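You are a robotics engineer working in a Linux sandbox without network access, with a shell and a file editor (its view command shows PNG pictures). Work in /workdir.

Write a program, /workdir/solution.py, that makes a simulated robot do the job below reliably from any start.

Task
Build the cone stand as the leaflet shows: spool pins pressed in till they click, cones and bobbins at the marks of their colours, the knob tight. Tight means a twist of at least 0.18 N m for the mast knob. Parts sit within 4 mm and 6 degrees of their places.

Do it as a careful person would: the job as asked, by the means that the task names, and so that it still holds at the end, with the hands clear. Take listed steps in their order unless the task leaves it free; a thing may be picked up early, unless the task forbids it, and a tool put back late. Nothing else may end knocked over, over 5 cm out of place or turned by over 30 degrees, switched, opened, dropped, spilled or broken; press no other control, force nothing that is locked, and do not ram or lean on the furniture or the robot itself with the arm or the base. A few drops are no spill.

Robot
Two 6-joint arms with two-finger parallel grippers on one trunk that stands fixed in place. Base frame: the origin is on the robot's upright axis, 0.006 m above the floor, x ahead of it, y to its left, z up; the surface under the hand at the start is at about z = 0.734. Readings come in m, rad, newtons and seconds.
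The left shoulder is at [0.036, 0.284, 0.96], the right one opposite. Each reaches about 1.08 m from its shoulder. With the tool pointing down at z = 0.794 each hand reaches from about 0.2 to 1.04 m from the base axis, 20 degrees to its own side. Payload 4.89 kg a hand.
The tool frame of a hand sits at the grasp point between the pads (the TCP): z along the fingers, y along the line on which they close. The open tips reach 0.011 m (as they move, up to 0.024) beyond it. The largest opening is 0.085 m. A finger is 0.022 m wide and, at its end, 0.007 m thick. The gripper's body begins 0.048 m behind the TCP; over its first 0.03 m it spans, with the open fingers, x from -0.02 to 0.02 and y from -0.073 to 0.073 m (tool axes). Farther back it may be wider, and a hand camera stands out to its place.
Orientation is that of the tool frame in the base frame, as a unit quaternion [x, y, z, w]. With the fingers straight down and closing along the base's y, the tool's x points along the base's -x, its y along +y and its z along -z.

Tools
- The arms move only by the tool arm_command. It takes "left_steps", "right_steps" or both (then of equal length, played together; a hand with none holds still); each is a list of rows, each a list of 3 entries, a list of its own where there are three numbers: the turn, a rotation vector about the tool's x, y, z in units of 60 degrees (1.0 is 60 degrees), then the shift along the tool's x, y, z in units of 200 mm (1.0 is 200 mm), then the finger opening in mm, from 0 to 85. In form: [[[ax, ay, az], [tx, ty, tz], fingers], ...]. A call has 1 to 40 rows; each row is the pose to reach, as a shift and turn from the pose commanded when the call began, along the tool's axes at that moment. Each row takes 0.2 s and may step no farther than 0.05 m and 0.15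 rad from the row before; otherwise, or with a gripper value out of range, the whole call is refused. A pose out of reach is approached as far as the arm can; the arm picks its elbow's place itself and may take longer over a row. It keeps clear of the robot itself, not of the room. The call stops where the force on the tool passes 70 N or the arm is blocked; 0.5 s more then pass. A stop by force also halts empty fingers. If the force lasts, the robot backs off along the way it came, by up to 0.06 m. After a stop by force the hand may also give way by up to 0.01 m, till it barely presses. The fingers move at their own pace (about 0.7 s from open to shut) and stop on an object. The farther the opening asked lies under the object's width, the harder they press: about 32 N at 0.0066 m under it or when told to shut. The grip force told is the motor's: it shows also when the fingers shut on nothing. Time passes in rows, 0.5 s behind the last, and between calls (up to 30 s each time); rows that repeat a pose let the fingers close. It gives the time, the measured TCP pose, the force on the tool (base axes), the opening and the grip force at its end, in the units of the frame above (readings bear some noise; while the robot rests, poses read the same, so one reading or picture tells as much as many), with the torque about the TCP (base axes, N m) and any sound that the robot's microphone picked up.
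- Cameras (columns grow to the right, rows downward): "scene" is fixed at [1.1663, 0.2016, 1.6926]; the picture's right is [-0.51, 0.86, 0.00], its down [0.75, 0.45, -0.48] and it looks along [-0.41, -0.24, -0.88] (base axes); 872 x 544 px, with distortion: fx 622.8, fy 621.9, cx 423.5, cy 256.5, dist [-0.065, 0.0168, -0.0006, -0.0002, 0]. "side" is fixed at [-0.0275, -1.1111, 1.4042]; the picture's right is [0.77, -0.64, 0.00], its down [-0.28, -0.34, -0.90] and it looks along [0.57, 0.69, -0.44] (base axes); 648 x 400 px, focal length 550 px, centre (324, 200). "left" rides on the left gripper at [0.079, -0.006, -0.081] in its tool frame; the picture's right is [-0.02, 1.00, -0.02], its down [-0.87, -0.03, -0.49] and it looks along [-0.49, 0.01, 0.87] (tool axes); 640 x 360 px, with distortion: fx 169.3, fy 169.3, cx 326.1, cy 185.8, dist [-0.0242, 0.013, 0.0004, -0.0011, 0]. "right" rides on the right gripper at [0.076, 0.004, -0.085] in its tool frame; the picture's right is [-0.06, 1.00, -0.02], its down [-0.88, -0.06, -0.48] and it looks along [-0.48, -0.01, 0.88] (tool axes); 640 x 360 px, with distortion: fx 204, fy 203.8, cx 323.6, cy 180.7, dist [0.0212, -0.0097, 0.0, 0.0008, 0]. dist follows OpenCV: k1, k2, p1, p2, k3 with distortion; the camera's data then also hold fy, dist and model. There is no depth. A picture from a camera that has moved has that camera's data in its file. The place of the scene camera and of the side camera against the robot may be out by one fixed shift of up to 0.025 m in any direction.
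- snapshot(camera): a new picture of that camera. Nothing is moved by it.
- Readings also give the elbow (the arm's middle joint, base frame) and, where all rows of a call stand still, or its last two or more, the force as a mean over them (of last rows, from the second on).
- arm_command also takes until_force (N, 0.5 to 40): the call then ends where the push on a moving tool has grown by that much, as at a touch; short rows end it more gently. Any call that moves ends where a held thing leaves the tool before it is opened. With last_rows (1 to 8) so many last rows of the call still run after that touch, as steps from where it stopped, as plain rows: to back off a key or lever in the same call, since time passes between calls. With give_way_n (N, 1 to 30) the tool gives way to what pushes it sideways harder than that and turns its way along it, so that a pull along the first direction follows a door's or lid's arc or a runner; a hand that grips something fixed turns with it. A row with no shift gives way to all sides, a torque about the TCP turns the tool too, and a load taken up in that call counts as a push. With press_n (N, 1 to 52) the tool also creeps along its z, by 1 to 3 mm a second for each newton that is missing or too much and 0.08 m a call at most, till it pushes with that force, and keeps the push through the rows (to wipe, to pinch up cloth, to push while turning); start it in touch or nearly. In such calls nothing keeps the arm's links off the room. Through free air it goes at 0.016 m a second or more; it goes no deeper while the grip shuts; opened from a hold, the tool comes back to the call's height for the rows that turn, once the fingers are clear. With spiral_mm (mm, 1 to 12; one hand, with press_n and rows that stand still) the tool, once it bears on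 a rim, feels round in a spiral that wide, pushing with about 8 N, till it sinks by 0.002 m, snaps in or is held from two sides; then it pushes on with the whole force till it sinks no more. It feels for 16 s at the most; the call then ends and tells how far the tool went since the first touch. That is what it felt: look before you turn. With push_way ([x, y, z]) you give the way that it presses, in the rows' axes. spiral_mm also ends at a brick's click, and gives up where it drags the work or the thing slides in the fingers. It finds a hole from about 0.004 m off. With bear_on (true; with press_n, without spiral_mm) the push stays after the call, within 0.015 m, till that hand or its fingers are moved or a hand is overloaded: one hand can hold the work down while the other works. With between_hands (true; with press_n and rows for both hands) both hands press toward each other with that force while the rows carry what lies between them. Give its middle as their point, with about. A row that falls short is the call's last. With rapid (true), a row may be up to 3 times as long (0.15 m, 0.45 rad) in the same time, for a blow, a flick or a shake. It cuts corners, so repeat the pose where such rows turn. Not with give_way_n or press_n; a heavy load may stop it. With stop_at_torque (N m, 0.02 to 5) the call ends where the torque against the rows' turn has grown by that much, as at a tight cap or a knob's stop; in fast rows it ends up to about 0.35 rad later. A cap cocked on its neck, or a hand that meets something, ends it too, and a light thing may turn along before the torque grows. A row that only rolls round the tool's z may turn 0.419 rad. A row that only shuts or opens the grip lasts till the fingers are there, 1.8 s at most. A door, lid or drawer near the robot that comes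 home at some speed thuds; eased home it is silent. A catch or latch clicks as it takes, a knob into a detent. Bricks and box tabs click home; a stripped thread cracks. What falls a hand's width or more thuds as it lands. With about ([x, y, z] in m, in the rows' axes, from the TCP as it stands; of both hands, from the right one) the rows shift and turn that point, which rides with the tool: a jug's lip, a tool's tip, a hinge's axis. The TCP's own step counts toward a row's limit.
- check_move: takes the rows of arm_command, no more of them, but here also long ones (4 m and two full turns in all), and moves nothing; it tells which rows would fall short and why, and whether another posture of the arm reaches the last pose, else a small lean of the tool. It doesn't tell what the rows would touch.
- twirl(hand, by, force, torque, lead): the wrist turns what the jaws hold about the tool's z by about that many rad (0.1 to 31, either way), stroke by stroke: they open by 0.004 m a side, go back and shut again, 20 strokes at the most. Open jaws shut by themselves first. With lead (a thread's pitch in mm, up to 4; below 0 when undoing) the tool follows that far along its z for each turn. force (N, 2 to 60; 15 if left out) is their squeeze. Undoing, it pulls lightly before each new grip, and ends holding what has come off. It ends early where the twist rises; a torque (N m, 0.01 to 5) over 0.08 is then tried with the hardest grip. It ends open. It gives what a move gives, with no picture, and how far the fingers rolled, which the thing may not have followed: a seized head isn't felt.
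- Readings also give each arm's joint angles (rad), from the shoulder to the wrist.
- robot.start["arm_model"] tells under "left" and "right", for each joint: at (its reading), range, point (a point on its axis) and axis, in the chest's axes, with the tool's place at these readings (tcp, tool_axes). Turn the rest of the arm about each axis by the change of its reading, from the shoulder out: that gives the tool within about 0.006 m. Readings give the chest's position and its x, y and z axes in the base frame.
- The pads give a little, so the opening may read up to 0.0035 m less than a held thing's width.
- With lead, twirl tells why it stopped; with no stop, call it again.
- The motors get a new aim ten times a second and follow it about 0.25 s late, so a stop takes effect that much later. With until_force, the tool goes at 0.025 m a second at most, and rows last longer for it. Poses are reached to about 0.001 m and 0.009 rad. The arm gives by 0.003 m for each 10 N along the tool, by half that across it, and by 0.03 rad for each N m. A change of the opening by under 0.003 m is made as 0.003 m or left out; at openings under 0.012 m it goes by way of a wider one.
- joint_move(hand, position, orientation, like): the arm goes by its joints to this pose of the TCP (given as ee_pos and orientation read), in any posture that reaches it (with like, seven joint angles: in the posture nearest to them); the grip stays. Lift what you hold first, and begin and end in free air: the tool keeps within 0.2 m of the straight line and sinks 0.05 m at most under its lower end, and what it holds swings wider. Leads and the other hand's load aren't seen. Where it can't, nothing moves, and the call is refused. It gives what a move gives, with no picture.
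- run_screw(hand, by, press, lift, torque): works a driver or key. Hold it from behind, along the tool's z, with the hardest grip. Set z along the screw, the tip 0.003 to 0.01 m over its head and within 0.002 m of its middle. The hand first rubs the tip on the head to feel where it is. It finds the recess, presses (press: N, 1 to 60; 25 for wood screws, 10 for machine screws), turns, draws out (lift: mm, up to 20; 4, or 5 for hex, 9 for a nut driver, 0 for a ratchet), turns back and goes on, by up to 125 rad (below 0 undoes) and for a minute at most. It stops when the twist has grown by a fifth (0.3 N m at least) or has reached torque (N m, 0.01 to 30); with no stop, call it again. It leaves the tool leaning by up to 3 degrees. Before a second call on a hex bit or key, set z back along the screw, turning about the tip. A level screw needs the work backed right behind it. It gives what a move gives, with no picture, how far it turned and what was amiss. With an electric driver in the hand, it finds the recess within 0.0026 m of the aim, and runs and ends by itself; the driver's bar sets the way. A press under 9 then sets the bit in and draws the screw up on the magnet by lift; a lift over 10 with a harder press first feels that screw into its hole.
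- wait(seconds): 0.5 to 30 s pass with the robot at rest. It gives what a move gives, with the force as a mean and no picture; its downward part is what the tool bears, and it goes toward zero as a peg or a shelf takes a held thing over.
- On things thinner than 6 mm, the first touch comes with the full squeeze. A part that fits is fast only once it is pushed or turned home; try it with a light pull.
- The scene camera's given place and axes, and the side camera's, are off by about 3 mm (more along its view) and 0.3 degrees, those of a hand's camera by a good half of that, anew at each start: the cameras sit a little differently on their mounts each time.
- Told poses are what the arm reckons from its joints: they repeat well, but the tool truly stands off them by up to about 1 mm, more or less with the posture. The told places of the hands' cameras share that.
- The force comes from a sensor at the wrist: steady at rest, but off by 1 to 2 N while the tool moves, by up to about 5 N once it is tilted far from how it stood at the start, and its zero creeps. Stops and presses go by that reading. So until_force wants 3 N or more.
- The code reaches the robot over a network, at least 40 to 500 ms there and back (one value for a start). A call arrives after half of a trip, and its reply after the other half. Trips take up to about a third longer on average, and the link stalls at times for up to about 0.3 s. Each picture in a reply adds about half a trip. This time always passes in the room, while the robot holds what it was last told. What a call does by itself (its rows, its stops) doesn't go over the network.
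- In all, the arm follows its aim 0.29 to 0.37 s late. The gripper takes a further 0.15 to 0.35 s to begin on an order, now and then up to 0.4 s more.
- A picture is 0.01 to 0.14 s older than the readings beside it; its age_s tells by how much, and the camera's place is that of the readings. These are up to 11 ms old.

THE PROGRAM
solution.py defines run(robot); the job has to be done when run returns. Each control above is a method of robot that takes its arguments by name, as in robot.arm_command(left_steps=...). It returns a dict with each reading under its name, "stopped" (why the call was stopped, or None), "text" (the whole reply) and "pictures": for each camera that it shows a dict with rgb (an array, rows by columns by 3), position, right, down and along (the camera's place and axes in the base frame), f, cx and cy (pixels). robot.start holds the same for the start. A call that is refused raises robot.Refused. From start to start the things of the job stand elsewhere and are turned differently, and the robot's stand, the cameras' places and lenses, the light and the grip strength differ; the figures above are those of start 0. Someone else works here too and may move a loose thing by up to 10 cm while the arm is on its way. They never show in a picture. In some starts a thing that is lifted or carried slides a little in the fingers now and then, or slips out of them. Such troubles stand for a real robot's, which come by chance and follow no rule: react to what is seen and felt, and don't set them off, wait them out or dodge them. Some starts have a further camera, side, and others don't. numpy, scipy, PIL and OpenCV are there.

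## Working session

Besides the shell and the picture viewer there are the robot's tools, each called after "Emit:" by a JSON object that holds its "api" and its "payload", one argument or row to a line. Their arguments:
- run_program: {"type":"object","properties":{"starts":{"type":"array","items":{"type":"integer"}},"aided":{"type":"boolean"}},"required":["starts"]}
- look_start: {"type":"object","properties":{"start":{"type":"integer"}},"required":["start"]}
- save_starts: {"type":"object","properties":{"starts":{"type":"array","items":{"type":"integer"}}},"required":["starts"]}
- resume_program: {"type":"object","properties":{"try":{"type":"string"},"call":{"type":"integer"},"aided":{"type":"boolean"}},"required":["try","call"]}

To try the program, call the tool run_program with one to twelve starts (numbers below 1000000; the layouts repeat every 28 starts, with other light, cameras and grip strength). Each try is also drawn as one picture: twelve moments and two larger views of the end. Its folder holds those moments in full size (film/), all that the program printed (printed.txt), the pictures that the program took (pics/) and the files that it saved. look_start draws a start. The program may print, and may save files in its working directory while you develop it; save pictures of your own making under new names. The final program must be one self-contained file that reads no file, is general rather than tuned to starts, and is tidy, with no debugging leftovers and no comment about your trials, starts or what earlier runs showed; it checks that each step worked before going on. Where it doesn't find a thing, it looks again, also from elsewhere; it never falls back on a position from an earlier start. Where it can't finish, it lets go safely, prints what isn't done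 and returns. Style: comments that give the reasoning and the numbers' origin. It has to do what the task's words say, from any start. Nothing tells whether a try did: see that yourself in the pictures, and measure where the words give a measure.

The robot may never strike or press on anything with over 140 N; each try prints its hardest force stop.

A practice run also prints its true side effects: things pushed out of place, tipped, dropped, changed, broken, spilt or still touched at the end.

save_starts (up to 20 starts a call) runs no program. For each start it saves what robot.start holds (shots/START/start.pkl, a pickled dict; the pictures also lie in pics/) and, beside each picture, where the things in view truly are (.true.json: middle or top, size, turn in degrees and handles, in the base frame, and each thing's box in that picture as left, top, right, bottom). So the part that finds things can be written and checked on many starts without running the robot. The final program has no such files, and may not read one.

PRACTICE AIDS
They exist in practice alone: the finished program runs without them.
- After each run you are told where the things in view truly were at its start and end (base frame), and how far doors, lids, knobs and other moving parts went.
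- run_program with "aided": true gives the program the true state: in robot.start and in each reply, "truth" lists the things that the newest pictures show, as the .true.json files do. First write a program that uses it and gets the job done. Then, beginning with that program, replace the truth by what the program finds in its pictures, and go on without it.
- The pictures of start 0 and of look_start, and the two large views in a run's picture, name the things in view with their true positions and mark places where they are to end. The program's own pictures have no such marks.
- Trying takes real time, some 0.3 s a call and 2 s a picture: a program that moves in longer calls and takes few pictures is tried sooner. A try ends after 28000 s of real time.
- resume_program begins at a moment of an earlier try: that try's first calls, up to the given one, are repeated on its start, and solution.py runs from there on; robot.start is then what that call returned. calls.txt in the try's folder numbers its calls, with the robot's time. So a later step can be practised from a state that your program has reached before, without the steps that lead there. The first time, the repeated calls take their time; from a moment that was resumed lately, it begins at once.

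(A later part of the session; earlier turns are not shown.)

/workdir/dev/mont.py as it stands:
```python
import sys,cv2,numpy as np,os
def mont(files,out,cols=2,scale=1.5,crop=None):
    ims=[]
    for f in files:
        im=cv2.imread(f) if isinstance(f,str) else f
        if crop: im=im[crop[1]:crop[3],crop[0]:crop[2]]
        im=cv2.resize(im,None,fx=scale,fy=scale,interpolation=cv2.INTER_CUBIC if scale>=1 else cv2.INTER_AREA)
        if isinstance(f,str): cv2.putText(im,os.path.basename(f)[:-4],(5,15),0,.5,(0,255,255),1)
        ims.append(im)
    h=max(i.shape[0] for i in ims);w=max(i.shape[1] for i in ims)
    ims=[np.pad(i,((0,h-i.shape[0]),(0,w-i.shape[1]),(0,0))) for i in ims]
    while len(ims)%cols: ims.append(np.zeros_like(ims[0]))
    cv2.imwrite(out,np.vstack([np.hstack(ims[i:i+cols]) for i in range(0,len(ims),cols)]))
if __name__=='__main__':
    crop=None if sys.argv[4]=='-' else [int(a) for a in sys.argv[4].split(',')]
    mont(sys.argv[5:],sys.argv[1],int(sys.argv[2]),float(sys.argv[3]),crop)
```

View /workdir/runs/020_start186/film.png

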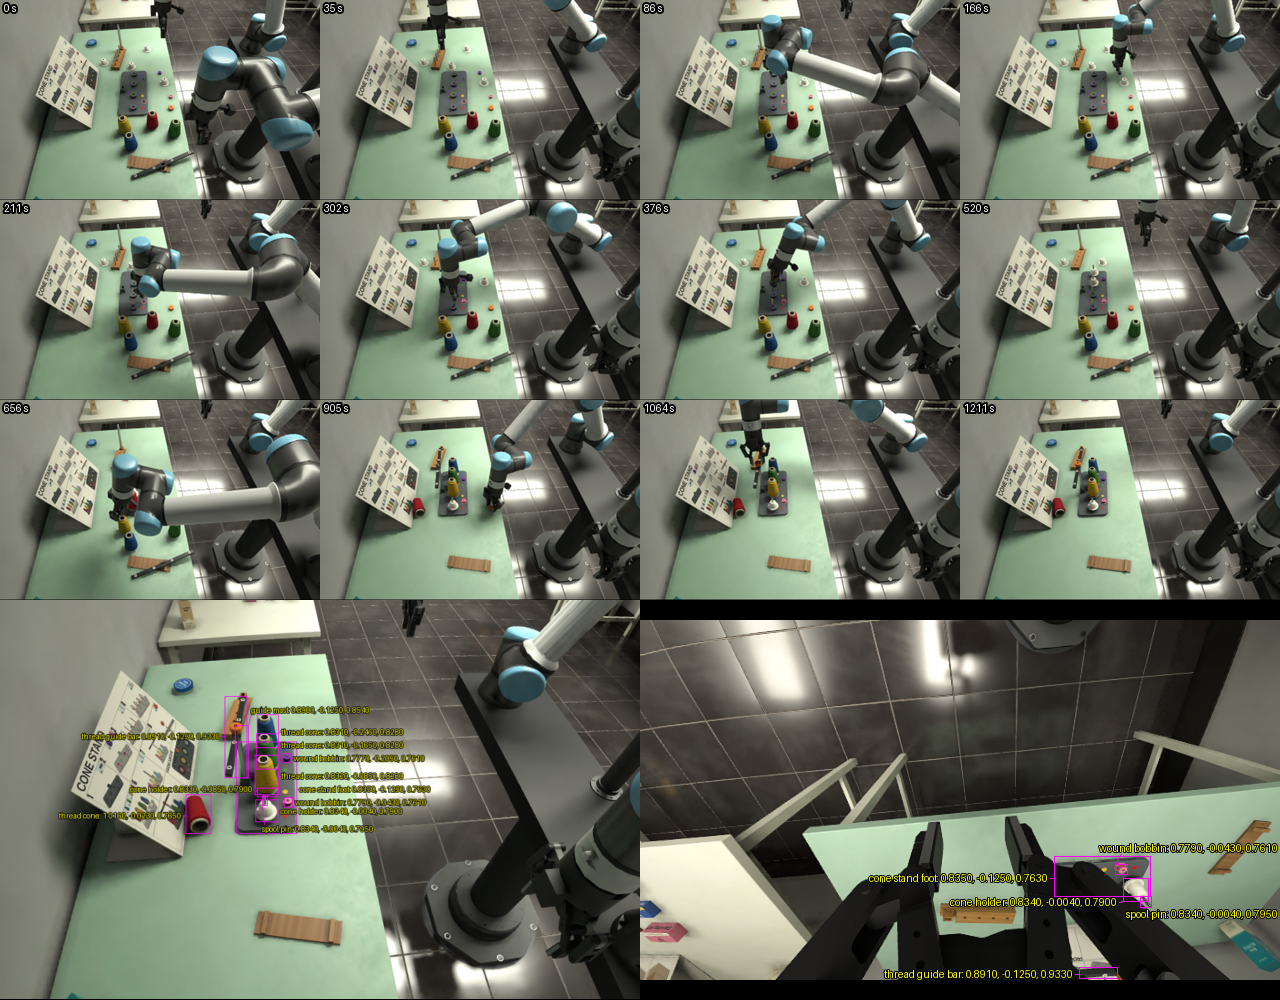

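```bash
cd /workdir && ls && ls dev dev/src && wc -l dev/src/*.py && cat dev/lib.py && cat dev/wrap.py && cat dev/ed.py && cat dev/build.sh
```

```text
dev
pics
runs
shots
solution.py
start0
v
dev:
base.py
build.sh
calls.py
collect1.py
crops.py
drops.pkl
drops.py
dry.py
ed.py
endcheck.py
fallen.py
fallplan.py
feas.py
handm.py
kin.py
knob.py
leaf.py
lg
lib.py
m1.py
m2.py
meas.py
meas2.py
merits.py
mkscenes.py
mksurvey.py
mont.py
pics.py
plantest.py
scenes
sec
slips.py
sm
src
src_v1
src_v2
src_v3
src_v4
src_v5
src_v6
topview.py
vis.py
wrap.py
x_drop.py
x_thumb.py

dev/src:
a_head.py
b_shapes.py
c_vision.py
d_body.py
e_scene.py
f_plan.py
g_job.py
    83 dev/src/a_head.py
   223 dev/src/b_shapes.py
   325 dev/src/c_vision.py
   275 dev/src/d_body.py
   375 dev/src/e_scene.py
   256 dev/src/f_plan.py
   673 dev/src/g_job.py
  2210 total
import sys,glob,pickle,time
sys.path.insert(0,'/workdir/dev')
for _f in sorted(glob.glob('/workdir/dev/src/*.py')): exec(compile(open(_f).read(),_f,'exec'))
from mont import mont
np.set_printoptions(precision=2,suppress=True,linewidth=170)
def rawview(p,side=None):
    C=np.eye(4);C[:3,:3]=Rotation.from_matrix(np.array([p['right'],p['down'],p['along']]).T).as_matrix();C[:3,3]=np.array(p['position'])*1e3
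    return View(p,C,side)
def overlay(v,items,size=None,gamma=.7,pad=12,blockers=()):
    U=[Trace(sh,lambda x,vv:T,np.zeros(1),v,blockers).pixels for sh,T in items]
    im=(255*(v.rgb[:,:,::-1]/255)**gamma).astype(np.uint8);A=np.vstack(U) if U else np.zeros((0,2))
    if size and len(A): lo=A.min(0)-pad;hi=A.max(0)+pad;k=min(np.array(size)/(hi-lo));lo=(lo+hi)/2-np.array(size)/2/k
    else: lo=np.zeros(2);k=size[0]/v.size[0] if size else 1;size=size or tuple(v.size)
    im=cv2.warpAffine(im,np.array([[k,0,-k*lo[0]],[0,k,-k*lo[1]]]),tuple(int(a) for a in size),flags=cv2.INTER_CUBIC)
    for u in (A-lo)*k:
        x,y=int(round(u[0])),int(round(u[1]))
        if k>1.5: cv2.circle(im,(x,y),1,(0,255,255),-1)
        elif 0<=x<size[0] and 0<=y<size[1]: im[y,x]=(0,0,255)
    return im
def old(s,tags=('survey',)):
    P=pickle.load(open(f'/workdir/runs/006_start{s}/pics.pkl','rb'));V=[];T=[]
    for tag,cam,p,o,tr in P:
        if tag in tags and cam!='scene':
            V.append(View(p,told_camera(p),cam,[x.moved(told_tool(o,cam)) for x in finger_solids(o[cam+'_gripper_width']*1e3)]))
        if tag=='survey':
            for t in tr:
                if not any(u['name']==t['name'] and norm(np.array(u['centre'])-t['centre'])<.003 for u in T): T.append(t)
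    return V,T
NAMES=dict(foot='foot',bar='bar',pin='pin',holder='holder',cone='thread cone',mast='mast',bobbin='bobbin')
def terr(t,T):
    d=[norm(t.middle[:2]-1e3*np.array(u['centre'][:2])) for u in T if NAMES.get(t.kind,'?') in u['name']]
    return min(d) if d else -1
def report(S,V,T):
    out=[]
    for t in S.things:
        if t.lost: out.append(f'{t}:LOST');continue
        b=S.blockers(t);sc=fit(t.shape,lambda x,v:nudged(t.frame,x),(.01,.01),V,b,0).score if len(t.shape.lines) else 0
        out.append('%s %d/%d:%.0f'%(t.kind[:3],sc*100,100*likeness(t.shape,t.frame,t.colour,V,b),terr(t,T)))
    return ' '.join(out).replace('/100','').replace(':-1','')
import os,re
class Done(BaseException): pass
class Replay:
    """Plays back a recorded try."""
    class Refused(Exception): pass
    def __init__(s,d):
        s.d=d=glob.glob(f'/workdir/runs/{d}')[0];R=pickle.load(open(d+'/rec.pkl','rb'));s.start=R['start'];s.rec=R['rec'];s.states=R['states'];s.i=0
        files=[f for f in sorted(glob.glob(d+'/pics/*.png'),key=lambda f:int(os.path.basename(f).split('_')[0])) if not os.path.basename(f).startswith('000')]
        s.files=dict(zip([r[0] for r in s.rec if r[1]=='snapshot'],files))
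    def reply(s,i):
        n,name,kw,o=s.rec[i]
        if name=='snapshot':
            o={**o,'pictures':{c:{**p,'rgb':cv2.imread(s.files[n])[:,:,::-1].copy()} for c,p in o['pictures'].items()}}
        return o
    def __getattr__(s,name):
        def call(**kw):
            if s.i>=len(s.rec): raise Done()
            if name=='snapshot':
                while s.i<len(s.rec) and s.rec[s.i][1]!=name: s.i+=1
                if s.i>=len(s.rec): raise Done()
            elif s.rec[s.i][1]=='snapshot':
                j=s.i
                while s.rec[j][1]=='snapshot': j-=1
                return s.reply(j)
            s.i+=1;return s.reply(s.i-1)
        return call
_w=open('/workdir/dev/wrap.py').read();exec(_w[_w.index('def _state'):_w.index('_STATES = {}')])
def state_at(r,n,after=False):
    """Builder restored from the state saved just before (or after) call n."""
    ks=sorted(r.states);k=min([k for k in ks if k>=n] or ks[-1:]) if after else max([k for k in ks if k<=n] or ks[:1])
    B=Builder(r);_restore(B,copy.deepcopy(r.states[k]));return B
def view_at(r,B,n):
    i=[x[0] for x in r.rec].index(n);side=r.rec[i][2]['camera'];arm=[a for a in B.arms if a.side==side][0]
    arm.reading=[x[3] for x in r.rec[:i] if x[1]!='snapshot'][-1];r.i=i;return arm.look()
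def grid(ims,c,out='/workdir/v/m.png'):
    ims=list(ims)
    while len(ims)%c: ims.append(0*ims[0])
    cv2.imwrite(out,np.vstack([np.hstack(ims[i:i+c]) for i in range(0,len(ims),c)]))
def first_truth(r,upto=30):
    T=[]
    for n,name,kw,o in r.rec[:upto]:
        for t in o.get('truth') or []:
            if not any(u['name']==t['name'] and norm(np.array(u['centre'])-t['centre'])<.003 for u in T): T.append(t)
    return T
def drop_cases(pattern):
    """(run, call of the slip, kind, truth or None, extra overview calls, close calls)"""
    out=[]
    for d in sorted(glob.glob('/workdir/runs/'+pattern)):
        d=os.path.basename(d);L=open(f'/workdir/runs/{d}/log.txt').read();r=Replay(d)
        for m in re.finditer(r'\[(\d+) \d+s\] SETBACK the (.*) slipped.*\n(.*)',L):
            n=int(m[1]);kind=m[2].split()[-1];ns=[k for k in r.files if k>n];extra=ns[:12] if 'EXTRA' in m[3] else [];close=ns[len(extra):len(extra)+3]
            k=max(k for k in r.states if k<n);sel=lambda i:[u for u in r.rec[i][3].get('truth') or [] if NAMES.get(kind,'?') in u['name']]
            new=[u for u in sel(close[0]-1) if all(norm(np.array(u['centre'])-w['centre'])>.0015 for w in sel(k-1))] if close else []
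            later=[u for u in sel(close[-1]-1)] if new else []
            drift=min(norm(np.array(u['centre'])-new[0]['centre']) for u in later)*1e3 if new else 0
            out.append(dict(run=d,n=n,name=m[2],kind=kind,truth=new[0] if new else None,extra=extra,close=close,state=k,drift=drift))
    return out
def drop_scene(c):
    """Builder as it was right after the slip."""
    r=Replay(c['run']);B=state_at(r,c['state']);S=B.scene;kw,o=r.rec[c['n']-1][2:];sd='left' if 'left_steps' in kw else 'right'
    g=[x[3] for x in r.rec[c['state']:c['n']] if x[1]!='snapshot' and x[3][sd+'_grasp_force']>10][0]
    part=min([t for t in S.loose() if str(t)==c['name']],key=lambda t:norm(t.middle[:2]-1e3*np.array(g[sd+'_ee_pos'][:2])))
    part.former=part.frame
    part.attach(None,told_tool(o,sd)@inv(told_tool(g,sd))@part.frame);part.airborne=part.lost=True
    S.earlier_views=[view_at(r,B,n) for n in sorted(r.files)[:12]]
    return r,B,part


# ======== development wrapper (not part of the final program)
import pickle, time, os, traceback, resource
np.set_printoptions(precision=2, suppress=True, linewidth=200)
_LOG = None; _N = [0]; _REC = []; _T = [0.0]; _TRUTH = [[]]
def _log(*a):
    if _LOG: print('[%d %.0fs]' % (_N[0], _T[0]), *a, file=_LOG, flush=True)
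class _Robot:
    def __init__(s, r): s.r = r; s.start = r.start; s.Refused = r.Refused
    def __getattr__(s, name):
        def call(**kw):
            _N[0] += 1; o = getattr(s.r, name)(**kw); _T[0] = o.get('time_s', _T[0]); _TRUTH[0] = o.get('truth') or _TRUTH[0]
            _REC.append((_N[0], name, kw, {**o, 'pictures': {c: {k: v for k, v in p.items() if k != 'rgb'} for c, p in o['pictures'].items()}}))
            opt = {k: v for k, v in kw.items() if 'steps' not in k}
            if name != 'snapshot' and (opt or o['stopped'] or o.get('heard')):
                sd = 'left' if 'left_steps' in kw else 'right'
                _log('  cmd', opt, (o['stopped'] or '-')[-110:][:45], o.get('heard') or '', 'z', o[sd + '_ee_pos'][2], 'F', o[sd + '_force'], 'Tz', o[sd + '_torque'][2], 'w', o[sd + '_gripper_width'])
            return o
        return call
_NAMES = dict(foot='foot', bar='bar', pin='pin', holder='holder', cone='thread cone', mast='mast', bobbin='bobbin', knob='knob')
def _terr(t, pose=None):
    m = apply(t.frame if pose is None else pose, t.shape.height / 2 * UP)
    d = [(m - 1e3 * np.array(u['centre']), u['tilt']) for u in _TRUTH[0] if _NAMES.get(t.kind, '?') in u['name']]
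    if not d: return ''
    e, tl = min(d, key=lambda e: norm(e[0])); return 'ERR %s tilt %s' % (e.round(1), tl)
def _hook(cls, name, after=None, before=None):
    f = getattr(cls, name)
    def g(*a, **k):
        c = before(*a, **k) if before else None
        r = f(*a, **k)
        if after: after(r, c, *a, **k)
        return r
    setattr(cls, name, staticmethod(g) if isinstance(vars(cls).get(name), staticmethod) else g)
_fit = fit; _FITS = []
def fit(*a, **k):
    m = _fit(*a, **k); _FITS.append(m); del _FITS[:-6]; return m
_SEEN = []
def _ms(m): return '%s s%.2f sh%.2f' % (m.values, m.score, m.share)
_hook(Scene, 'sight', lambda r, c, s, t, *a, **k: _SEEN.append((t, r, None if t.local is None else r.frame[:3, 3] - t.frame[:3, 3])))
def _clear(*a, **k): _SEEN.clear()
_hook(Scene, 'refresh', lambda r, c, s, v: _log('  refresh', *['%s %d/%d/%.1f' % (t.kind[:3], 100 * x.merit, 100 * x.share, norm(d)) for t, x, d in _SEEN if x.share > .2], 'foot', _terr(s.foot), *['MISSED %s' % t for t in s.things if t.lost and t.local is not None]), _clear)
def _all(r, c, s, *a, **k): _log('things', *['%s %s;' % (t, 'LOST' if t.lost else _terr(t)[4:] or t.frame[:3, 3].round()) for t in s.things if c is None or t in c], 'cpu %.0f' % time.process_time())
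_hook(Scene, 'find_lost', _all, lambda s, *a, **k: [t for t in s.things if t.lost])
def _cal(r, c, s, arms, v):
    _log('CAL table %.1f scale %.4f' % (s.table, s.scale), *[(a.camera_error[:3, 3], 1e3 * Rotation.from_matrix(a.camera_error[:3, :3]).as_rotvec(), a.pad_error[:3, 3]) for a in arms]); _all(r, None, s)
_hook(Scene, 'calibrate', _cal)
def _state(b):
    T = b.scene.things; ix = lambda t: T.index(t) if t in T else None
    return dict(scene={k: v for k, v in vars(b.scene).items() if k not in ('things', 'foot', 'seats', 'earlier_views')},
        b={k: v for k, v in vars(b).items() if k not in ('arms', 'scene', 'planner', 'move')}, ground=b.planner.ground,
        things=[{**vars(t), 'parent': ix(t.parent), 'shape': shapes_of(t.kind, b.scene.scale).index(t.shape)} for t in T],
        seats=[{**vars(s), 'base': ix(s.base), 'part': ix(s.part)} for s in b.scene.seats],
        arms=[dict(pad_error=a.pad_error, camera_error=a.camera_error, opening=a.opening, reading={**a.reading, 'pictures': {}}) for a in b.arms])
def _restore(b, d):
    vars(b.scene).update(d['scene']); b.scene.failures = np.pad(b.scene.failures, ((0, 0), (0, 6 - b.scene.failures.shape[1]))); vars(b).update(d['b']); T = b.scene.things = [Thing.__new__(Thing) for _ in d['things']]; b.scene.foot = T[0]; g = lambda i: None if i is None else T[i]
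    for t, e in zip(T, d['things']): vars(t).update({'alarms': 0, 'airborne': False, **e}, parent=g(e['parent']), shape=shapes_of(e['kind'], b.scene.scale)[e['shape']])
    b.scene.seats = [Seat.__new__(Seat) for _ in d['seats']]
    for s, e in zip(b.scene.seats, d['seats']): vars(s).update(e, base=g(e['base']), part=g(e['part']))
    for a, e in zip(b.arms, d['arms']): vars(a).update(e)
    b.planner = Planner.__new__(Planner); vars(b.planner).update(scene=b.scene, arms=b.arms, ground=d.get('ground'))
_STATES = {}
_B = [None]
_hook(Builder, '__init__', lambda r, c, b, *a: _B.__setitem__(0, b))
def _keep(*a, **k):
    if not any(arm.held for arm in _B[0].arms): _STATES[_N[0]] = copy.deepcopy(_state(_B[0]))
def _mv(m, *a):
    if m: _log('MOVE %s %s cost %.1f yaw %.0f lean %.0f grip %s -> %s %s cpu %.0f' % (m.arm.side, m.part, m.cost, m.pose[3] / DEG, m.pose[4] / DEG, m.grip.frame[:3, 3].round(), m.seat.base, m.seat.frame()[:3, 3].round(), time.process_time()))
_hook(Planner, 'choose', _mv, _keep)
_hook(Planner, 'foot_move', _mv, _keep)
_hook(Builder, 'tighten', lambda r, *a: _log('TIGHT', r), _keep)
_hook(Builder, 'pick', lambda r, c, b, m: _log('  picked w %.1f of %.1f merit %.2f' % (m.arm.width, m.grip.width, _SEEN[-1][1].merit), _terr(m.part, _SEEN[-1][1].frame)))
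_hook(Builder, 'check_grip', lambda r, c, b, a, v: _log('  grip', *map(_ms, _FITS[-2:]), _terr(a.held)))
_hook(Builder, 'thread_in', lambda r, c, a, s, aim: _log('  THREAD %s calls %d gap %.1f' % (s.kind, _N[0] - c, a.pose[2] - aim(0)[2])), lambda *a: _N[0])
_hook(Builder, 'sound_pin', lambda r, c, a, rim: _log('  SOUND', (a.held.local - c)[:3, 3]), lambda a, rim: a.held.local.copy())
_hook(Builder, 'press_pin', lambda r, c, b, s: _log('  THUMB ok'), lambda b, s: _log('  THUMB', _terr(s.part)))
_TW = []
_hook(Twister, 'gauge', lambda r, c, t: _log('GAUGE', t.arm.side, t.stroke[0], t.stroke[-1], t.idle(np.linspace(t.first, t.last, 6))))
_hook(Twister, 'twist', lambda r, c, t: _TW.append(('o' if t.arm.opening else '') + '%d' % round(100 * r)))
_hook(Twister, 'turn', lambda r, c, t: _TW.append('(%.1f)|' % (t.first - t.arm.pose[3])))
_hook(Twister, 'run_down', lambda r, c, t: (_log('TWISTS', *_TW), _TW.clear()))
_hook(Builder, 'confirm', lambda r, c, b, s, v: _log('  confirm', s.part, *['m%.2f sh%.2f %s t%.1f' % (x.merit, x.share, d, tilt(x.frame) / DEG) for t, x, d in _SEEN], _terr(s.part)), _clear)
_init = Setback.__init__
Setback.__init__ = lambda s, *a: (_init(s, *a), _log('SETBACK', *a))[0]
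_run = run
def run(robot):
    global _LOG
    _LOG = open('log.txt', 'w'); t0 = time.time(); _log(os.getcwd(), os.cpu_count(), os.path.exists('/workdir/dev'))
    try: _run(_Robot(robot))
    except Exception: print(traceback.format_exc()[-900:]); _log(traceback.format_exc())
    finally:
        _log('END cpu %.0f real %.0f rss %d' % (time.process_time(), time.time() - t0, resource.getrusage(0).ru_maxrss / 1e3))
        pickle.dump(dict(start=robot.start, rec=_REC, states=_STATES), open('rec.pkl', 'wb'))
def sub(p,a,b):
    p='/workdir/dev/'+p;s=open(p).read();assert s.count(a)==1,(p,a,s.count(a));open(p,'w').write(s.replace(a,b))
def between(p,a,b,new):
    p='/workdir/dev/'+p;s=open(p).read();i=s.index(a);j=s.index(b,i) if b else len(s);open(p,'w').write(s[:i]+new+s[j:])
A,B,C,D,E,F,G=['src/'+n+'.py' for n in 'a_head b_shapes c_vision d_body e_scene f_plan g_job'.split()]
#!/bin/bash
# build.sh [final | extra files...]
cd /workdir
if [ "$1" = final ]; then cat dev/src/*.py > solution.py; else cat dev/src/*.py dev/wrap.py "$@" > solution.py; fi
python -c "import solution" && wc -l solution.py
```

```bash
cd /workdir && cat dev/src/g_job.py
```

```text
# ---------------------------------------------------------------- choosing what to do

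Move = namedtuple("Move", "cost arm part grip pose seat")


class Planner:
    """Decides which hand takes which part, by which grip, and where to."""

    # What setting a part down on the way costs, in the units of the grips' costs.
    STOPOVER = 2

    def __init__(self, scene, arms):
        self.scene, self.arms = scene, arms
        # The ground that the kit is laid out on is surely on the table.
        places = np.array([part.middle[:2] for part in scene.loose()])
        self.ground = np.array([places.min(0), places.max(0)])

    def pickups(self, part, grips):
        relief = Relief(self.scene, [part])
        return [stations(relief, arm, part, grips, part.frame) for arm in self.arms]

    def deliveries(self, part, grips, seat):
        """As pickups, for a part that is already in its seat, so that the fingers have room to let go."""
        scene, ghost = copy.copy(self.scene), Thing(part.kind, None, part.shape)
        ghost.frame, ghost.lost = seat.frame(), False
        scene.things = [ghost if thing is part else thing for thing in scene.things]
        relief = Relief(scene, [ghost, seat.base])
        return [stations(relief, arm, part, grips, seat.frame(), seat.depth) for arm in self.arms]

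    def best_move(self, part, grips, pickups, deliveries, seat):
        moves = []
        for arm, (fetch, poses), (bring, _) in zip(self.arms, pickups, deliveries):
            costs = fetch + bring + [grip.cost for grip in grips]
            moves.append(Move(costs.min(), arm, part, grips[costs.argmin()], poses[costs.argmin()], seat))
        return min(moves, key=lambda move: move.cost)

    def gaps(self, ignored):
        """A function that tells for points how far they are from all other things, seen from above."""
        relief = Relief(self.scene, ignored)
        gaps = Relief.CELL * ndimage.distance_transform_edt(relief.maps[1] <= self.scene.table + 0.5)
        return lambda points: gaps[tuple(np.moveaxis(relief.cells(points), -1, 0))]

    def free_spots(self, part, near, standing=True, lying=False):
        """Clear places on the table for a part, turned in several ways."""
        gaps, spots = self.gaps([part]), []
        grid = np.array([(x, y, 0) for x, y in itertools.product(*map(np.arange, *self.ground, (25, 25)))])
        ways = [((0, 0), yaw) for yaw in range(0, PERIODS.get(part.kind, 1), 30) if standing]
        ways += [(angles, yaw) for angles in FALLEN[part.kind] for yaw in range(90, 271, 45) if lying and angles[0] < 180]
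        for angles, yaw in ways:
            rest = frame(turn=yaw * DEG * UP) @ resting(part.shape, self.scene.table, *angles)
            outlines = grid[:, None] + apply(rest, part.shape.surface[::5])
            room = gaps(outlines).min(1)
            # A hand that leans far over wants much more room than an upright one.
            costs = norm(grid[:, :2] - near[:2], axis=1) - 3 * np.minimum(room, 120 if lying else 60)
            costs[(room < 8) | (outlines[..., 0].min(1) < self.ground[0, 0] - 40)] = np.inf
            for _ in range(2 if angles[0] or yaw else 4):
                if costs.min() < np.inf:
                    spots.append(Seat(part.kind, None, frame(grid[costs.argmin()]) @ rest))
                    costs[norm(grid - grid[costs.argmin()], axis=1) < 90] = np.inf
        return spots

    def choose(self, seats):
        """The next move towards filling these seats.

        The seat that is hardest to get at comes first, while its neighbours are empty; but a
        fallen part goes before all others, as it may be in their way.
        """
        parts = [part for part in self.scene.loose() if any(seat.takes(part) for seat in seats)]
        fallen = [part for part in parts if not upright(part.frame)]
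        for group in filter(None, (fallen, [part for part in parts if part not in fallen])):
            grips = grips_of(seats[0].kind, self.scene.scale, group is fallen)
            pickups = {part: self.pickups(part, grips) for part in group}
            deliveries = {seat: self.deliveries(next(filter(seat.takes, group)), grips, seat)
                          for seat in seats if any(map(seat.takes, group))}
            effort = [grip.cost for grip in grips]
            for seat in sorted(deliveries, key=lambda seat: -min((costs + effort).min() for costs, _ in deliveries[seat])):
                fitting = {part: pickups[part] for part in group if seat.takes(part)}
                moves = [self.best_move(part, grips, fitting[part], deliveries[seat], seat) for part in fitting]
                if min(move.cost for move in moves) > 2 * self.STOPOVER:
                    moves += self.detours(fitting, grips, deliveries[seat], group is fallen)
                if min(move.cost for move in moves) < BLOCKED:
                    return min(moves, key=lambda move: move.cost)
        move = self.clearing_move([part.middle for part in parts] + [seat.frame()[:3, 3] for seat in seats])
        if not move:
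            # They may not be where they seem to be, so they are looked for anew.
            for part in parts:
                self.scene.miss(part, np.r_[part.middle, 0, 0])
            raise Setback(f"no hand can get at the next {seats[0].kind} or its place")
        return move

    def detours(self, pickups, grips, deliveries, lying):
        """Moves that set a part down where it can be taken anew, also by the other hand, once or twice."""
        part = next(iter(pickups))
        # Both arms reach the front of the table between them. Pins and mast would not stand safely.
        spots = self.free_spots(part, np.array([self.ground[0, 0] + 80, 0]), part.kind not in POSTS, lying)
        stops = [self.deliveries(part, grips, spot) for spot in spots]

        def leg(start, end):
            return self.best_move(part, grips, start, end, None).cost + self.STOPOVER

        direct = [leg(stop, deliveries) for stop in stops]
        onward = [min(own, *[leg(stop, other) + rest for other, rest in zip(stops, direct)]) for stop, own in zip(stops, direct)]
        return [move._replace(cost=move.cost + rest) for spot, stop, rest in zip(spots, stops, onward)
                for move in [self.best_move(each, grips, pickups[each], stop, spot) for each in pickups]]

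    def clearing_move(self, places):
        """A move that takes the loose part nearest to one of these places out of the way, or None."""
        def distance(part):
            return min(norm((part.middle - place)[:2]) or np.inf for place in places)

        for part in sorted(self.scene.loose(), key=distance):
            if distance(part) < 130 and part.kind not in POSTS:
                grips = grips_of(part.kind, self.scene.scale, not upright(part.frame))
                pickups = self.pickups(part, grips)
                moves = [self.best_move(part, grips, pickups, self.deliveries(part, grips, spot), spot)
                         for spot in self.free_spots(part, part.middle)
                         if min(norm(spot.local[:2, 3] - place[:2]) for place in places) > 130]
                if moves and min(move.cost for move in moves) < BLOCKED:
                    return min(moves, key=lambda move: move.cost)
        return None

    def foot_move(self):
        """A move that draws the foot nearer if no hand could hold the bar's hub over the mast, else None.

        It stays inside the 50 mm and 30 degrees by which a thing may be out of place.
        """
        foot, scale = self.scene.foot, self.scene.scale
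        holds = np.array([frame(turn=spin * UP) @ grip.frame for grip in grips_of("bar", scale) if grip.cost < 2 for spin in (0, np.pi)])
        head = frame(scale * np.r_[SOCKET, PLATE_TOP + MAST_SHOULDER + ENTRIES["bar"][0]] + HOVER * UP)

        def spare(pose):
            return max(arm.posture(tool_pose(pose @ head @ holds))[0].max() for arm in self.arms)

        if spare(foot.frame) > 12:
            return None
        gaps = self.gaps([foot] + [seat.part for seat in self.scene.seats])
        # The foot is too heavy to be twisted by its socket. It turns as a dragged plate does: by
        # the pull's lever times the way, over the square of its 100 mm radius of gyration.
        lever = foot.frame[:3, :3] @ head[:3, 3]
        goals = [(nudged(foot.frame, (*way, np.cross(lever, way)[2] / 100 ** 2)), size)
                 for size in (20, 30, 42) for way in circle(size, 0)]
        rated = [(min(spare(goal), 35) - size / 10, goal) for goal, size in goals if gaps(apply(goal, foot.shape.surface)).min() > 0]
        if not rated:
            return None
        seat, grips = Seat("foot", None, max(rated, key=lambda entry: entry[0])[1]), grips_of("foot", scale)
        pickups = self.pickups(foot, grips)
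        move = self.best_move(foot, grips, pickups, pickups, seat)
        return move if move.cost < BLOCKED else None

    def holding_pose(self, arm, seat):
        """The best pose of the hand with its part in a seat, as the part sits in the fingers now, or None."""
        grip = arm.grip._replace(frame=inv(arm.held.local))
        costs, poses = stations(Relief(self.scene, [seat.base]), arm, arm.held, [grip], seat.frame(), seat.depth - 8)
        return poses[0] if costs[0] < BLOCKED else None


# ---------------------------------------------------------------- the job

def search_pattern(step):
    """Offsets along and across the pads that leave no gap of a step, the likeliest first.

    The pads centre a part between them, so it is more often off along them.
    """
    i, j = np.mgrid[-6:7, -4:5].reshape(2, -1)
    offsets = step * np.c_[i + j % 2 / 2, 0.87 * j]
    return offsets[np.argsort(norm(offsets * (1, 1.5), axis=1), kind="stable")[1:45]]


class Twister:
    """Screws the knob down by strokes of one hand, and feels its twist at the wrist."""

    # The thread is M5, 0.8 mm a turn.
    LEAD = 0.8 / (2 * np.pi)
    STEP = 0.04
    # The task asks for 0.18 N m, and a reading is off by up to 0.03.
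    TIGHT = 0.21

    def __init__(self, arm, grip, stroke, axis):
        self.arm, self.grip, self.axis = arm, grip, axis
        self.first, self.last = stroke[[0, -1], 3]
        self.stroke = np.array([raised(pose, self.LEAD * (pose[3] - self.last)) for pose in stroke])
        self.idle, self.proofs = None, 0
        # The pads slip over the knob's lobes from about 0.3 N m on.
        self.demand = 0.28

    def at(self, yaw):
        return np.array([np.interp(-yaw, -self.stroke[:, 3], column) for column in self.stroke.T])

    def swing(self, yaw, **options):
        self.arm.move([self.at(pose[3]) for pose in straight(self.arm.pose, self.at(yaw))] + [self.at(yaw)], **options)

    def gauge(self):
        """Reads the torque along the stroke with open fingers: where the hand leans, its zero wanders by 0.3 N m."""
        yaws, torques = np.linspace(self.first, self.last, 11), []
        for yaw in yaws:
            self.swing(yaw)
            torques.append(self.arm.torque_about(self.axis))
        self.idle = np.polynomial.Polynomial.fit(yaws, torques, 3)

    def twist(self):
        return self.arm.torque_about(self.axis) - self.idle(self.arm.pose[3])

    def turn(self):
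        """One stroke; gives the twist that ended it, or None.

        It runs freely till the torque rises, and goes on from there in small steps. Slipping pads meet
        a lobe every 0.8 rad, so 22 steps without a twist show that the knob still turns.
        """
        twists, patience = [0], 22 * self.proofs
        for _ in np.arange(self.last, self.first, self.STEP):
            if self.arm.pose[3] - self.STEP < self.last:
                break
            if not patience:
                self.swing(self.last, stop_at_torque=0.12)
                self.proofs, patience = 0, 7
                continue
            self.swing(self.arm.pose[3] - self.STEP, stop_at_torque=1)
            twists.append(self.twist())
            if min(twists[-2:]) > self.demand:
                return np.mean(twists[-2:])
            patience -= 1
            if twists[-1] > 0.12:
                # The demand eases slowly, in case the grip is too weak for it.
                patience, self.demand = 22, max(self.demand - 0.001, self.TIGHT)
        return None

    def run_down(self):
        """True once two strokes in a row have ended on a twist that was gone when the fingers opened."""
        arm, turned = self.arm, 0.0
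        self.gauge()
        # The knob has some 5 mm to go; 10 mm allow for strokes that slip.
        while self.proofs < 2 and turned < 10 / self.LEAD:
            self.swing(self.first)
            arm.fingers(0)
            if abs(arm.width - self.grip.width) > 4:
                break
            twist = self.turn()
            arm.fingers(self.grip.opening)
            self.proofs += twist is not None and twist - self.twist() > self.TIGHT
            turned += max(self.first - arm.pose[3], 1)
        arm.fingers(self.grip.opening)
        return self.proofs == 2


class Builder:
    """Carries out the leaflet's steps and checks each of them."""

    def __init__(self, robot):
        self.arms = [Arm(robot, "left"), Arm(robot, "right")]
        self.scene = Scene()
        self.planner = self.move = None
        self.marks = {}
        # Each search of the whole table looks from other angles.
        self.search_yaws = itertools.cycle((0, 1, -1))
        self.jams = 0
        self.foot_drawn = False

    # ------------------------------------------------------------ getting about and looking

    def travel(self, arm, goal):
        """Takes a hand to a goal. Only one arm is ever out over the table."""
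        for mover, aim in [(other, other.rest) for other in self.arms if other is not arm] + [(arm, goal)]:
            if mover is not arm and norm(mover.pose[:3] - aim[:3]) < 20:
                continue
            try:
                if self.scene.things:
                    mover.move(route(Relief(self.scene), mover, aim))
                else:
                    above = raised(mover.pose, max(aim[2] - mover.pose[2], 0))
                    mover.move([*straight(mover.pose, above), *straight(above, aim), aim])
            except Bump:
                self.scene.unsafe = max(self.scene.unsafe, mover.pose[2])
                raise

    def overview(self, yaw):
        """Pictures of the whole table from 280 mm up, well above the mast."""
        views = []
        for arm, tracks in zip(self.arms, ((400, 110), (-540, -200))):
            for y, row in zip(tracks, ((570, 720, 860), (860, 720, 570))):
                for x in row:
                    views.append(self.look_from(arm, arm.drawn_in(np.array([[x + 60 * abs(yaw), y, 1020.0, yaw, 0]]))[0]))
        return views

    def look_from(self, arm, pose):
        self.travel(arm, arm.unwound(pose))
        return arm.look(wide=True)

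    def look_round(self, arm, target, angles, distance):
        """Pictures of a place from several (yaw, lean) in degrees, reckoned from the arm's own direction."""
< truncated lines 290-361 >
...move.part, move.grip, move.part.frame
        rise = headroom(part.shape, planned, move.pose, grip)
        arm.opening = min(arm.opening, grip.opening)
        self.travel(arm, raised(move.pose, rise))
        arm.fingers(grip.opening)
        view = self.glance(arm)
        # A pin is best placed by its rack.
        anchor = part.parent or part
        seen = self.scene.sight(anchor, [view], 1.2)
        anchor.lost |= seen.merit < GONE and seen.share > 0.3 and anchor.alarms < 2
        self.insist_on_known()
        if seen.merit > FOUND and seen.share > 0.3:
            anchor.frame = seen.frame
        pose = arm.unwound(tool_pose(part.frame @ inv(planned) @ tool_frame(move.pose)))
        if arm.feel([raised(pose, rise - HOVER + 8)], pose, 7, 6):
            short = arm.pose[2] - pose[2]
            if short > 2.5:
                self.scene.miss(part, pose)
                arm.lift(rise - short)
                raise Setback(f"the fingers met something {short:.0f} mm short of the {part}")
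            # A touch of the tips on the table in the last bit is no harm; they are eased off it.
            arm.feel([], raised(arm.pose, 0.8), 7, 1)
        arm.fingers(0)
        # The pads give, so the opening reads up to 3.5 mm under a held thing's width.
        if abs(arm.width - grip.width) > 4:
            width = arm.width
            self.scene.miss(part, pose)
            arm.fingers(grip.opening)
            arm.lift(rise)
            raise Setback(f"the fingers shut to {width:.0f} mm on the {part}, not to {grip.width:.0f}")
        return pose, rise

    def pick(self, move):
        arm = move.arm
        pose, rise = self.grasp(move)
        # The pads centre and square the part; along them it stays where it was.
        off = frame(apply(inv(arm.frame), pose[:3]) * (1, 0, 1), (0, arm.pose[4] - pose[4], 0))
        move.part.attach(arm, arm.frame @ off @ inv(move.grip.frame))
        arm.held, arm.grip, self.move = move.part, move.grip, move._replace(pose=pose)
        arm.lift(rise)

    def check_grip(self, arm, view):
        """Sees whether the held part has sagged in the fingers.

        One picture can't tell a slide downward from one along the pads, so the likelier one is
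        taken. Only the bar is long enough to show a swing. A bright pin shows too little; see sound_pin.
        """
        part = arm.held
        pivot = view.tool @ frame(pad_middle(arm.width))

        def sagged(values, _=None):
            return frame(-values[0] * UP) @ pivot @ frame((0, values[1], 0), (0, values[2], 0)) @ inv(pivot) @ part.frame

        still, loose = (fit(part.shape, sagged, spread, [view], self.scene.blockers(part), play=0.05)
                        for spread in ((0.3, 0.3, 1e-4), (5, 0.3, 0.08 if part.kind == "bar" else 1e-4)))
        if part.kind != "pin" and loose.score > max(still.score + 0.15, GONE) and loose.values[0] > -2:
            part.frame = sagged(loose.values)

    def place(self, arm, seat):
        part, scene = arm.held, self.scene
        holding = self.planner.holding_pose(arm, seat)
        if holding is None:
            raise Jam(f"the {part} cannot be brought to its place as it is held")
        turned = inv(seat.frame()) @ tool_frame(holding) @ part.local
        turn = min(symmetries(part.shape, part.kind), key=lambda each: norm((each - turned)[:3, :3]))
        entry = apply(inv(turn), (0, 0, 0))
        shift = np.zeros(3)

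        def aim(rise):
            goal = seat.frame(rise) @ turn @ inv(part.local)
            return shifted(arm.unwound(tool_pose(goal, apply(part.local, entry))), shift)

        self.travel(arm, aim(seat.depth + HOVER))
        view = self.glance(arm)
        self.check_grip(arm, view)
        self.insist_on_known()
        # The arm stands up to 1 mm off its told pose; a good view of the foot from here shows by how much.
        seen = scene.sight(scene.foot, [view], 0.4)
        if seat.base and seen.merit > FOUND and seen.share > 0.4:
            shift = (seen.frame @ inv(scene.foot.frame) @ seat.frame() - seat.frame())[:3, 3]
        pinning = seat.base and part.kind == "pin"
        if pinning:
            self.sound_pin(arm, aim(seat.depth))
        arm.clicked = False
        self.thread_in(arm, seat, aim)
        # From here on the seat keeps the part, even if the pads lose it.
        arm.held = None
        if pinning and not arm.clicked:
            # Harder than this, a pin only slides through the pads.
            arm.press(aim(0)[2], 24)
        seat.fill(part)
        if pinning and arm.clicked:
            seat.clinch()
        arm.fingers(arm.grip.opening)
        arm.lift(headroom(part.shape, part.frame, arm.pose, arm.grip))
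        if seat.base:
            self.confirm(seat, self.glance(arm))

    @staticmethod
    def sound_pin(arm, rim):
        """Feels how far a pin has slid in the fingers, by setting it on the boss's top 10 mm beside the hole.

        Its catch is only 11 mm under the rim, so a pin that has sagged would be taken to have missed the hole.
        """
        beside = shifted(rim, 10 * unit((arm.shoulder - rim[:3]) * (1, 1, 0)))
        if not arm.feel([raised(beside, HOVER - 6)], raised(beside, -14), 5, 1.5):
            arm.lift(14 + HOVER)
            raise Jam("the pin does not meet its boss")
        arm.held.frame = frame((rim[2] - arm.pose[2]) * UP) @ arm.held.frame
        arm.lift(6)

    @staticmethod
    def thread_in(arm, seat, aim):
        """Lowers the held part into its seat by feel; where it stops short, it hops a little aside and tries again."""
        part, home = arm.held, aim(0)
        # Short rows keep a touch light, as the arm runs on for 0.3 s after it.
        pace = max((seat.depth + 16) / 28, 1.2)
        ahead, across = circle(1, 0, count=4)[:2] @ frame(turn=home[3] * UP)[:3, :3].T
        level, centre, dodge, pattern = np.inf, np.zeros(3), np.zeros(3), []
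        stops = [aim(seat.depth + 6)]
        while arm.feel(stops, shifted(aim(-10), dodge), 5, pace):
            gap = arm.pose[2] - home[2]
            if gap < seat.threaded:
                return
            if gap < level - 4:
                # The first rim, or a lower one, as the bar meets first the mast's stud and then its tenon.
                level, centre, pattern = gap, dodge, list(search_pattern(ENTRIES[part.kind][2]))
            if not (pattern and seat.base):
                break
            stops = [shifted(aim(level + 3), dodge)]
            dodge = centre + pattern.pop(0) @ (ahead, across)
            stops.append(shifted(aim(level + 3), dodge))
        gap = arm.pose[2] - home[2]
        arm.lift(seat.depth + HOVER - gap)
        raise Jam(f"the {part} does not get home; it ends {gap:.0f} mm above its seat")

    def press_pin(self, seat):
        """Presses a pin that rests on its catch from above, with the tips of the shut fingers."""
        top = apply(seat.frame(), seat.part.shape.height * UP)
        arm, home = thumb_pose(Relief(self.scene, [seat.part]), self.arms, top)
        self.travel(arm, raised(home, seat.proud + HOVER))
        arm.fingers(0)
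        arm.clicked = False
        if arm.feel([], raised(home, -2), 5, 1.5):
            arm.press(home[2], 40)
        arm.lift(home[2] + seat.proud + HOVER - arm.pose[2])
        if not arm.clicked:
            raise seat.lose("does not click")
        seat.clinch()

    def confirm(self, seat, view):
        """Checks in a picture that a part is in its seat, and gives its height above home.

        The bright pins and mast show too little from above; the click and the feel tell for them.
        """
        seen = self.scene.sight(seat.part, [view], (0.4, 0.4, 3, 0.01, 0.005, 0.005))
        if seat.kind not in POSTS and not (seen.merit > GONE and seat.holds(seen.frame)):
            raise seat.lose("is not to be seen in its seat")
        return (seen.frame - seat.frame())[2, 3]

    def set_down(self, arm):
        """Stands the held part on a free spot of the table, or else puts it back."""
        for spot in self.planner.free_spots(arm.held, arm.pose, arm.held.kind not in POSTS):
            if self.planner.holding_pose(arm, spot) is not None:
                return self.place(arm, spot)
        return self.put_back(arm)

    def put_back(self, arm):
        """Lowers the held part where it was taken, till it bears on something, and lets go."""
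        part, pose = arm.held, self.move.pose
        self.travel(arm, raised(pose, 2 * HOVER))
        arm.feel([], raised(pose, -10), 5, 2)
        arm.held, part.lost = None, True
        part.attach(None, part.frame)
        self.scene.miss(part, pose)
        arm.fingers(arm.grip.opening)
        arm.lift(headroom(part.shape, part.frame, arm.pose, arm.grip))

    # ------------------------------------------------------------ the leaflet's steps

    def seats_for(self, kind):
        scene = self.scene

        def seat(base, offset, colour=None):
            return Seat(kind, base, frame(scene.scale * np.array(offset)), scene.scale, colour)

        pins, masts = ([each.part for each in scene.seats if each.kind == post] for post in POSTS)
        if kind == "bobbin":
            return [seat(scene.foot, (*at, PLATE_TOP), colour) for at, colour in zip(PEGS, self.marks[kind])]
        if kind == "pin":
            return [seat(scene.foot, (*at, PLATE_TOP)) for at in BOSSES]
        if kind == "holder":
            return [seat(pin, (0, 0, BOSS_TOP - PLATE_TOP)) for pin in pins]
        if kind == "cone":
            return [seat(pin, (0, 0, BOSS_TOP + 4 - PLATE_TOP), colour) for pin, colour in zip(pins, self.marks[kind])]
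        if kind == "mast":
            return [seat(scene.foot, (*SOCKET, PLATE_TOP))]
        return [seat(masts[0], (0, 0, MAST_SHOULDER + 12 * (kind == "knob")))]

    def advance(self):
        """Brings one part to its seat, or nearer to it. True once no seat is empty."""
        self.find_lost()
        for seat, part in itertools.product(self.scene.seats, self.scene.loose()):
            # What has fallen into its seat stays there. Only the fingers can tell for the faint pins and
            # mast, and for a bobbin, whose empty mark looks much like it; these are put in anew.
            if not seat.part and seat.takes(part) and seat.holds(part.frame) and part.kind not in ("bobbin", *POSTS):
                seat.fill(part)
        for seat in self.scene.seats:
            if seat.kind == "pin" and seat.part and seat.proud:
                self.press_pin(seat)
        empty = [seat for seat in self.scene.seats if not seat.part]
        if not empty:
            return True
        if not any(arm.held for arm in self.arms):
            self.jams = 0
            self.pick(self.planner.choose(empty))
        try:
            self.place(self.move.arm, self.move.seat)
        except Jam:
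            # After a second jam the part is taken anew, as it may sit otherwise than is believed.
            self.jams += 1
            if self.jams > 1:
                self.set_down(self.move.arm)
            raise
        return False

    def draw_foot_near(self):
        """Slides the foot by its socket where the mast would otherwise stand out of reach."""
        self.find_lost()
        move = None if self.foot_drawn else self.planner.foot_move()
        if move:
            arm, foot = move.arm, move.part
            pose, rise = self.grasp(move)
            goal = tool_pose(move.seat.frame() @ inv(foot.frame) @ tool_frame(pose))
            goal[3] = pose[3] + wrap(goal[3] - pose[3])
            foot.frame, foot.lost, self.foot_drawn = move.seat.frame(), True, True
            arm.move(np.linspace(pose, goal, 20))
            arm.fingers(move.grip.opening)
            arm.lift(rise)
        return True

    def tighten(self):
        """Screws the knob down; True if it is felt to be tight and seen to be down on the bar."""
        scene, seat = self.scene, self.scene.seats[-1]
        relief = Relief(scene, [each.part for each in scene.seats[-3:]])
        # The pads stay 2.5 mm higher than on the table, so that they never rub on the bar.
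        arm, grip, stroke = knob_stroke(relief, self.arms, grips_of("knob", scene.scale), seat.frame(2.5))
        middle = stroke[len(stroke) // 2]
        self.travel(arm, raised(middle, 20 + HOVER))
        arm.fingers(grip.opening)
        self.confirm(seat, self.glance(arm))
        self.insist_on_known()
        blocked = arm.feel([raised(middle, 25)], middle, 7, 5)
        tight = not blocked and Twister(arm, grip, stroke, seat.frame()[:3, 3]).run_down()
        arm.lift(20 + HOVER)
        seat.part.frame = seat.frame(0 if tight else seat.proud / 2)
        if self.confirm(seat, self.glance(arm)) > 3 or not tight:
            raise Setback("the knob does not get tight")
        seat.clinch()
        return True

    @staticmethod
    def keep_at(step, tries):
        """Repeats a step till it is done; after a setback the next try begins with a new look."""
        reason = "the step does not come to an end"
        for _ in range(tries):
            try:
                if step():
                    return
            except Setback as setback:
                reason = str(setback)
                print("Setback:", reason)
        raise Setback(reason)

    def build(self):
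        self.keep_at(self.survey, 3)
        for kind in ENTRIES:
            # The foot is drawn near while it is light, and once the holders are out of its way.
            if kind == "cone":
                self.keep_at(self.draw_foot_near, 3)
            # By now the first pictures are too old to show up a fallen mast or bar.
            if kind == "mast":
                self.keep_at(self.renew_overview, 3)
            seats = self.seats_for(kind)
            self.scene.seats += seats
            self.keep_at(self.advance, 8 + 3 * len(seats))
        self.keep_at(lambda: self.advance() and self.tighten(), 5)

    def withdraw(self):
        """Puts back whatever is still held and takes both hands away from the table."""
        for arm in self.arms:
            if arm.held:
                self.put_back(arm)
        self.travel(self.arms[0], self.arms[0].rest)
        return True

    def undone(self):
        seats = {seat.part: seat for seat in self.scene.seats}
        parts = [thing for thing in self.scene.things if thing.kind in ENTRIES]
        if not parts:
            return ["no part placed"]
        return [f"{part} not {'driven home' if part in seats else 'placed'}"
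                for part in parts if part not in seats or seats[part].proud]


def run(robot):
    builder = Builder(robot)
    for stage in (builder.build, lambda: builder.keep_at(builder.withdraw, 3)):
        try:
            stage()
        except Setback as setback:
            print("Stopped:", setback)
    print("Not done: " + ", ".join(builder.undone()) if builder.undone() else "The cone stand is built.")
```

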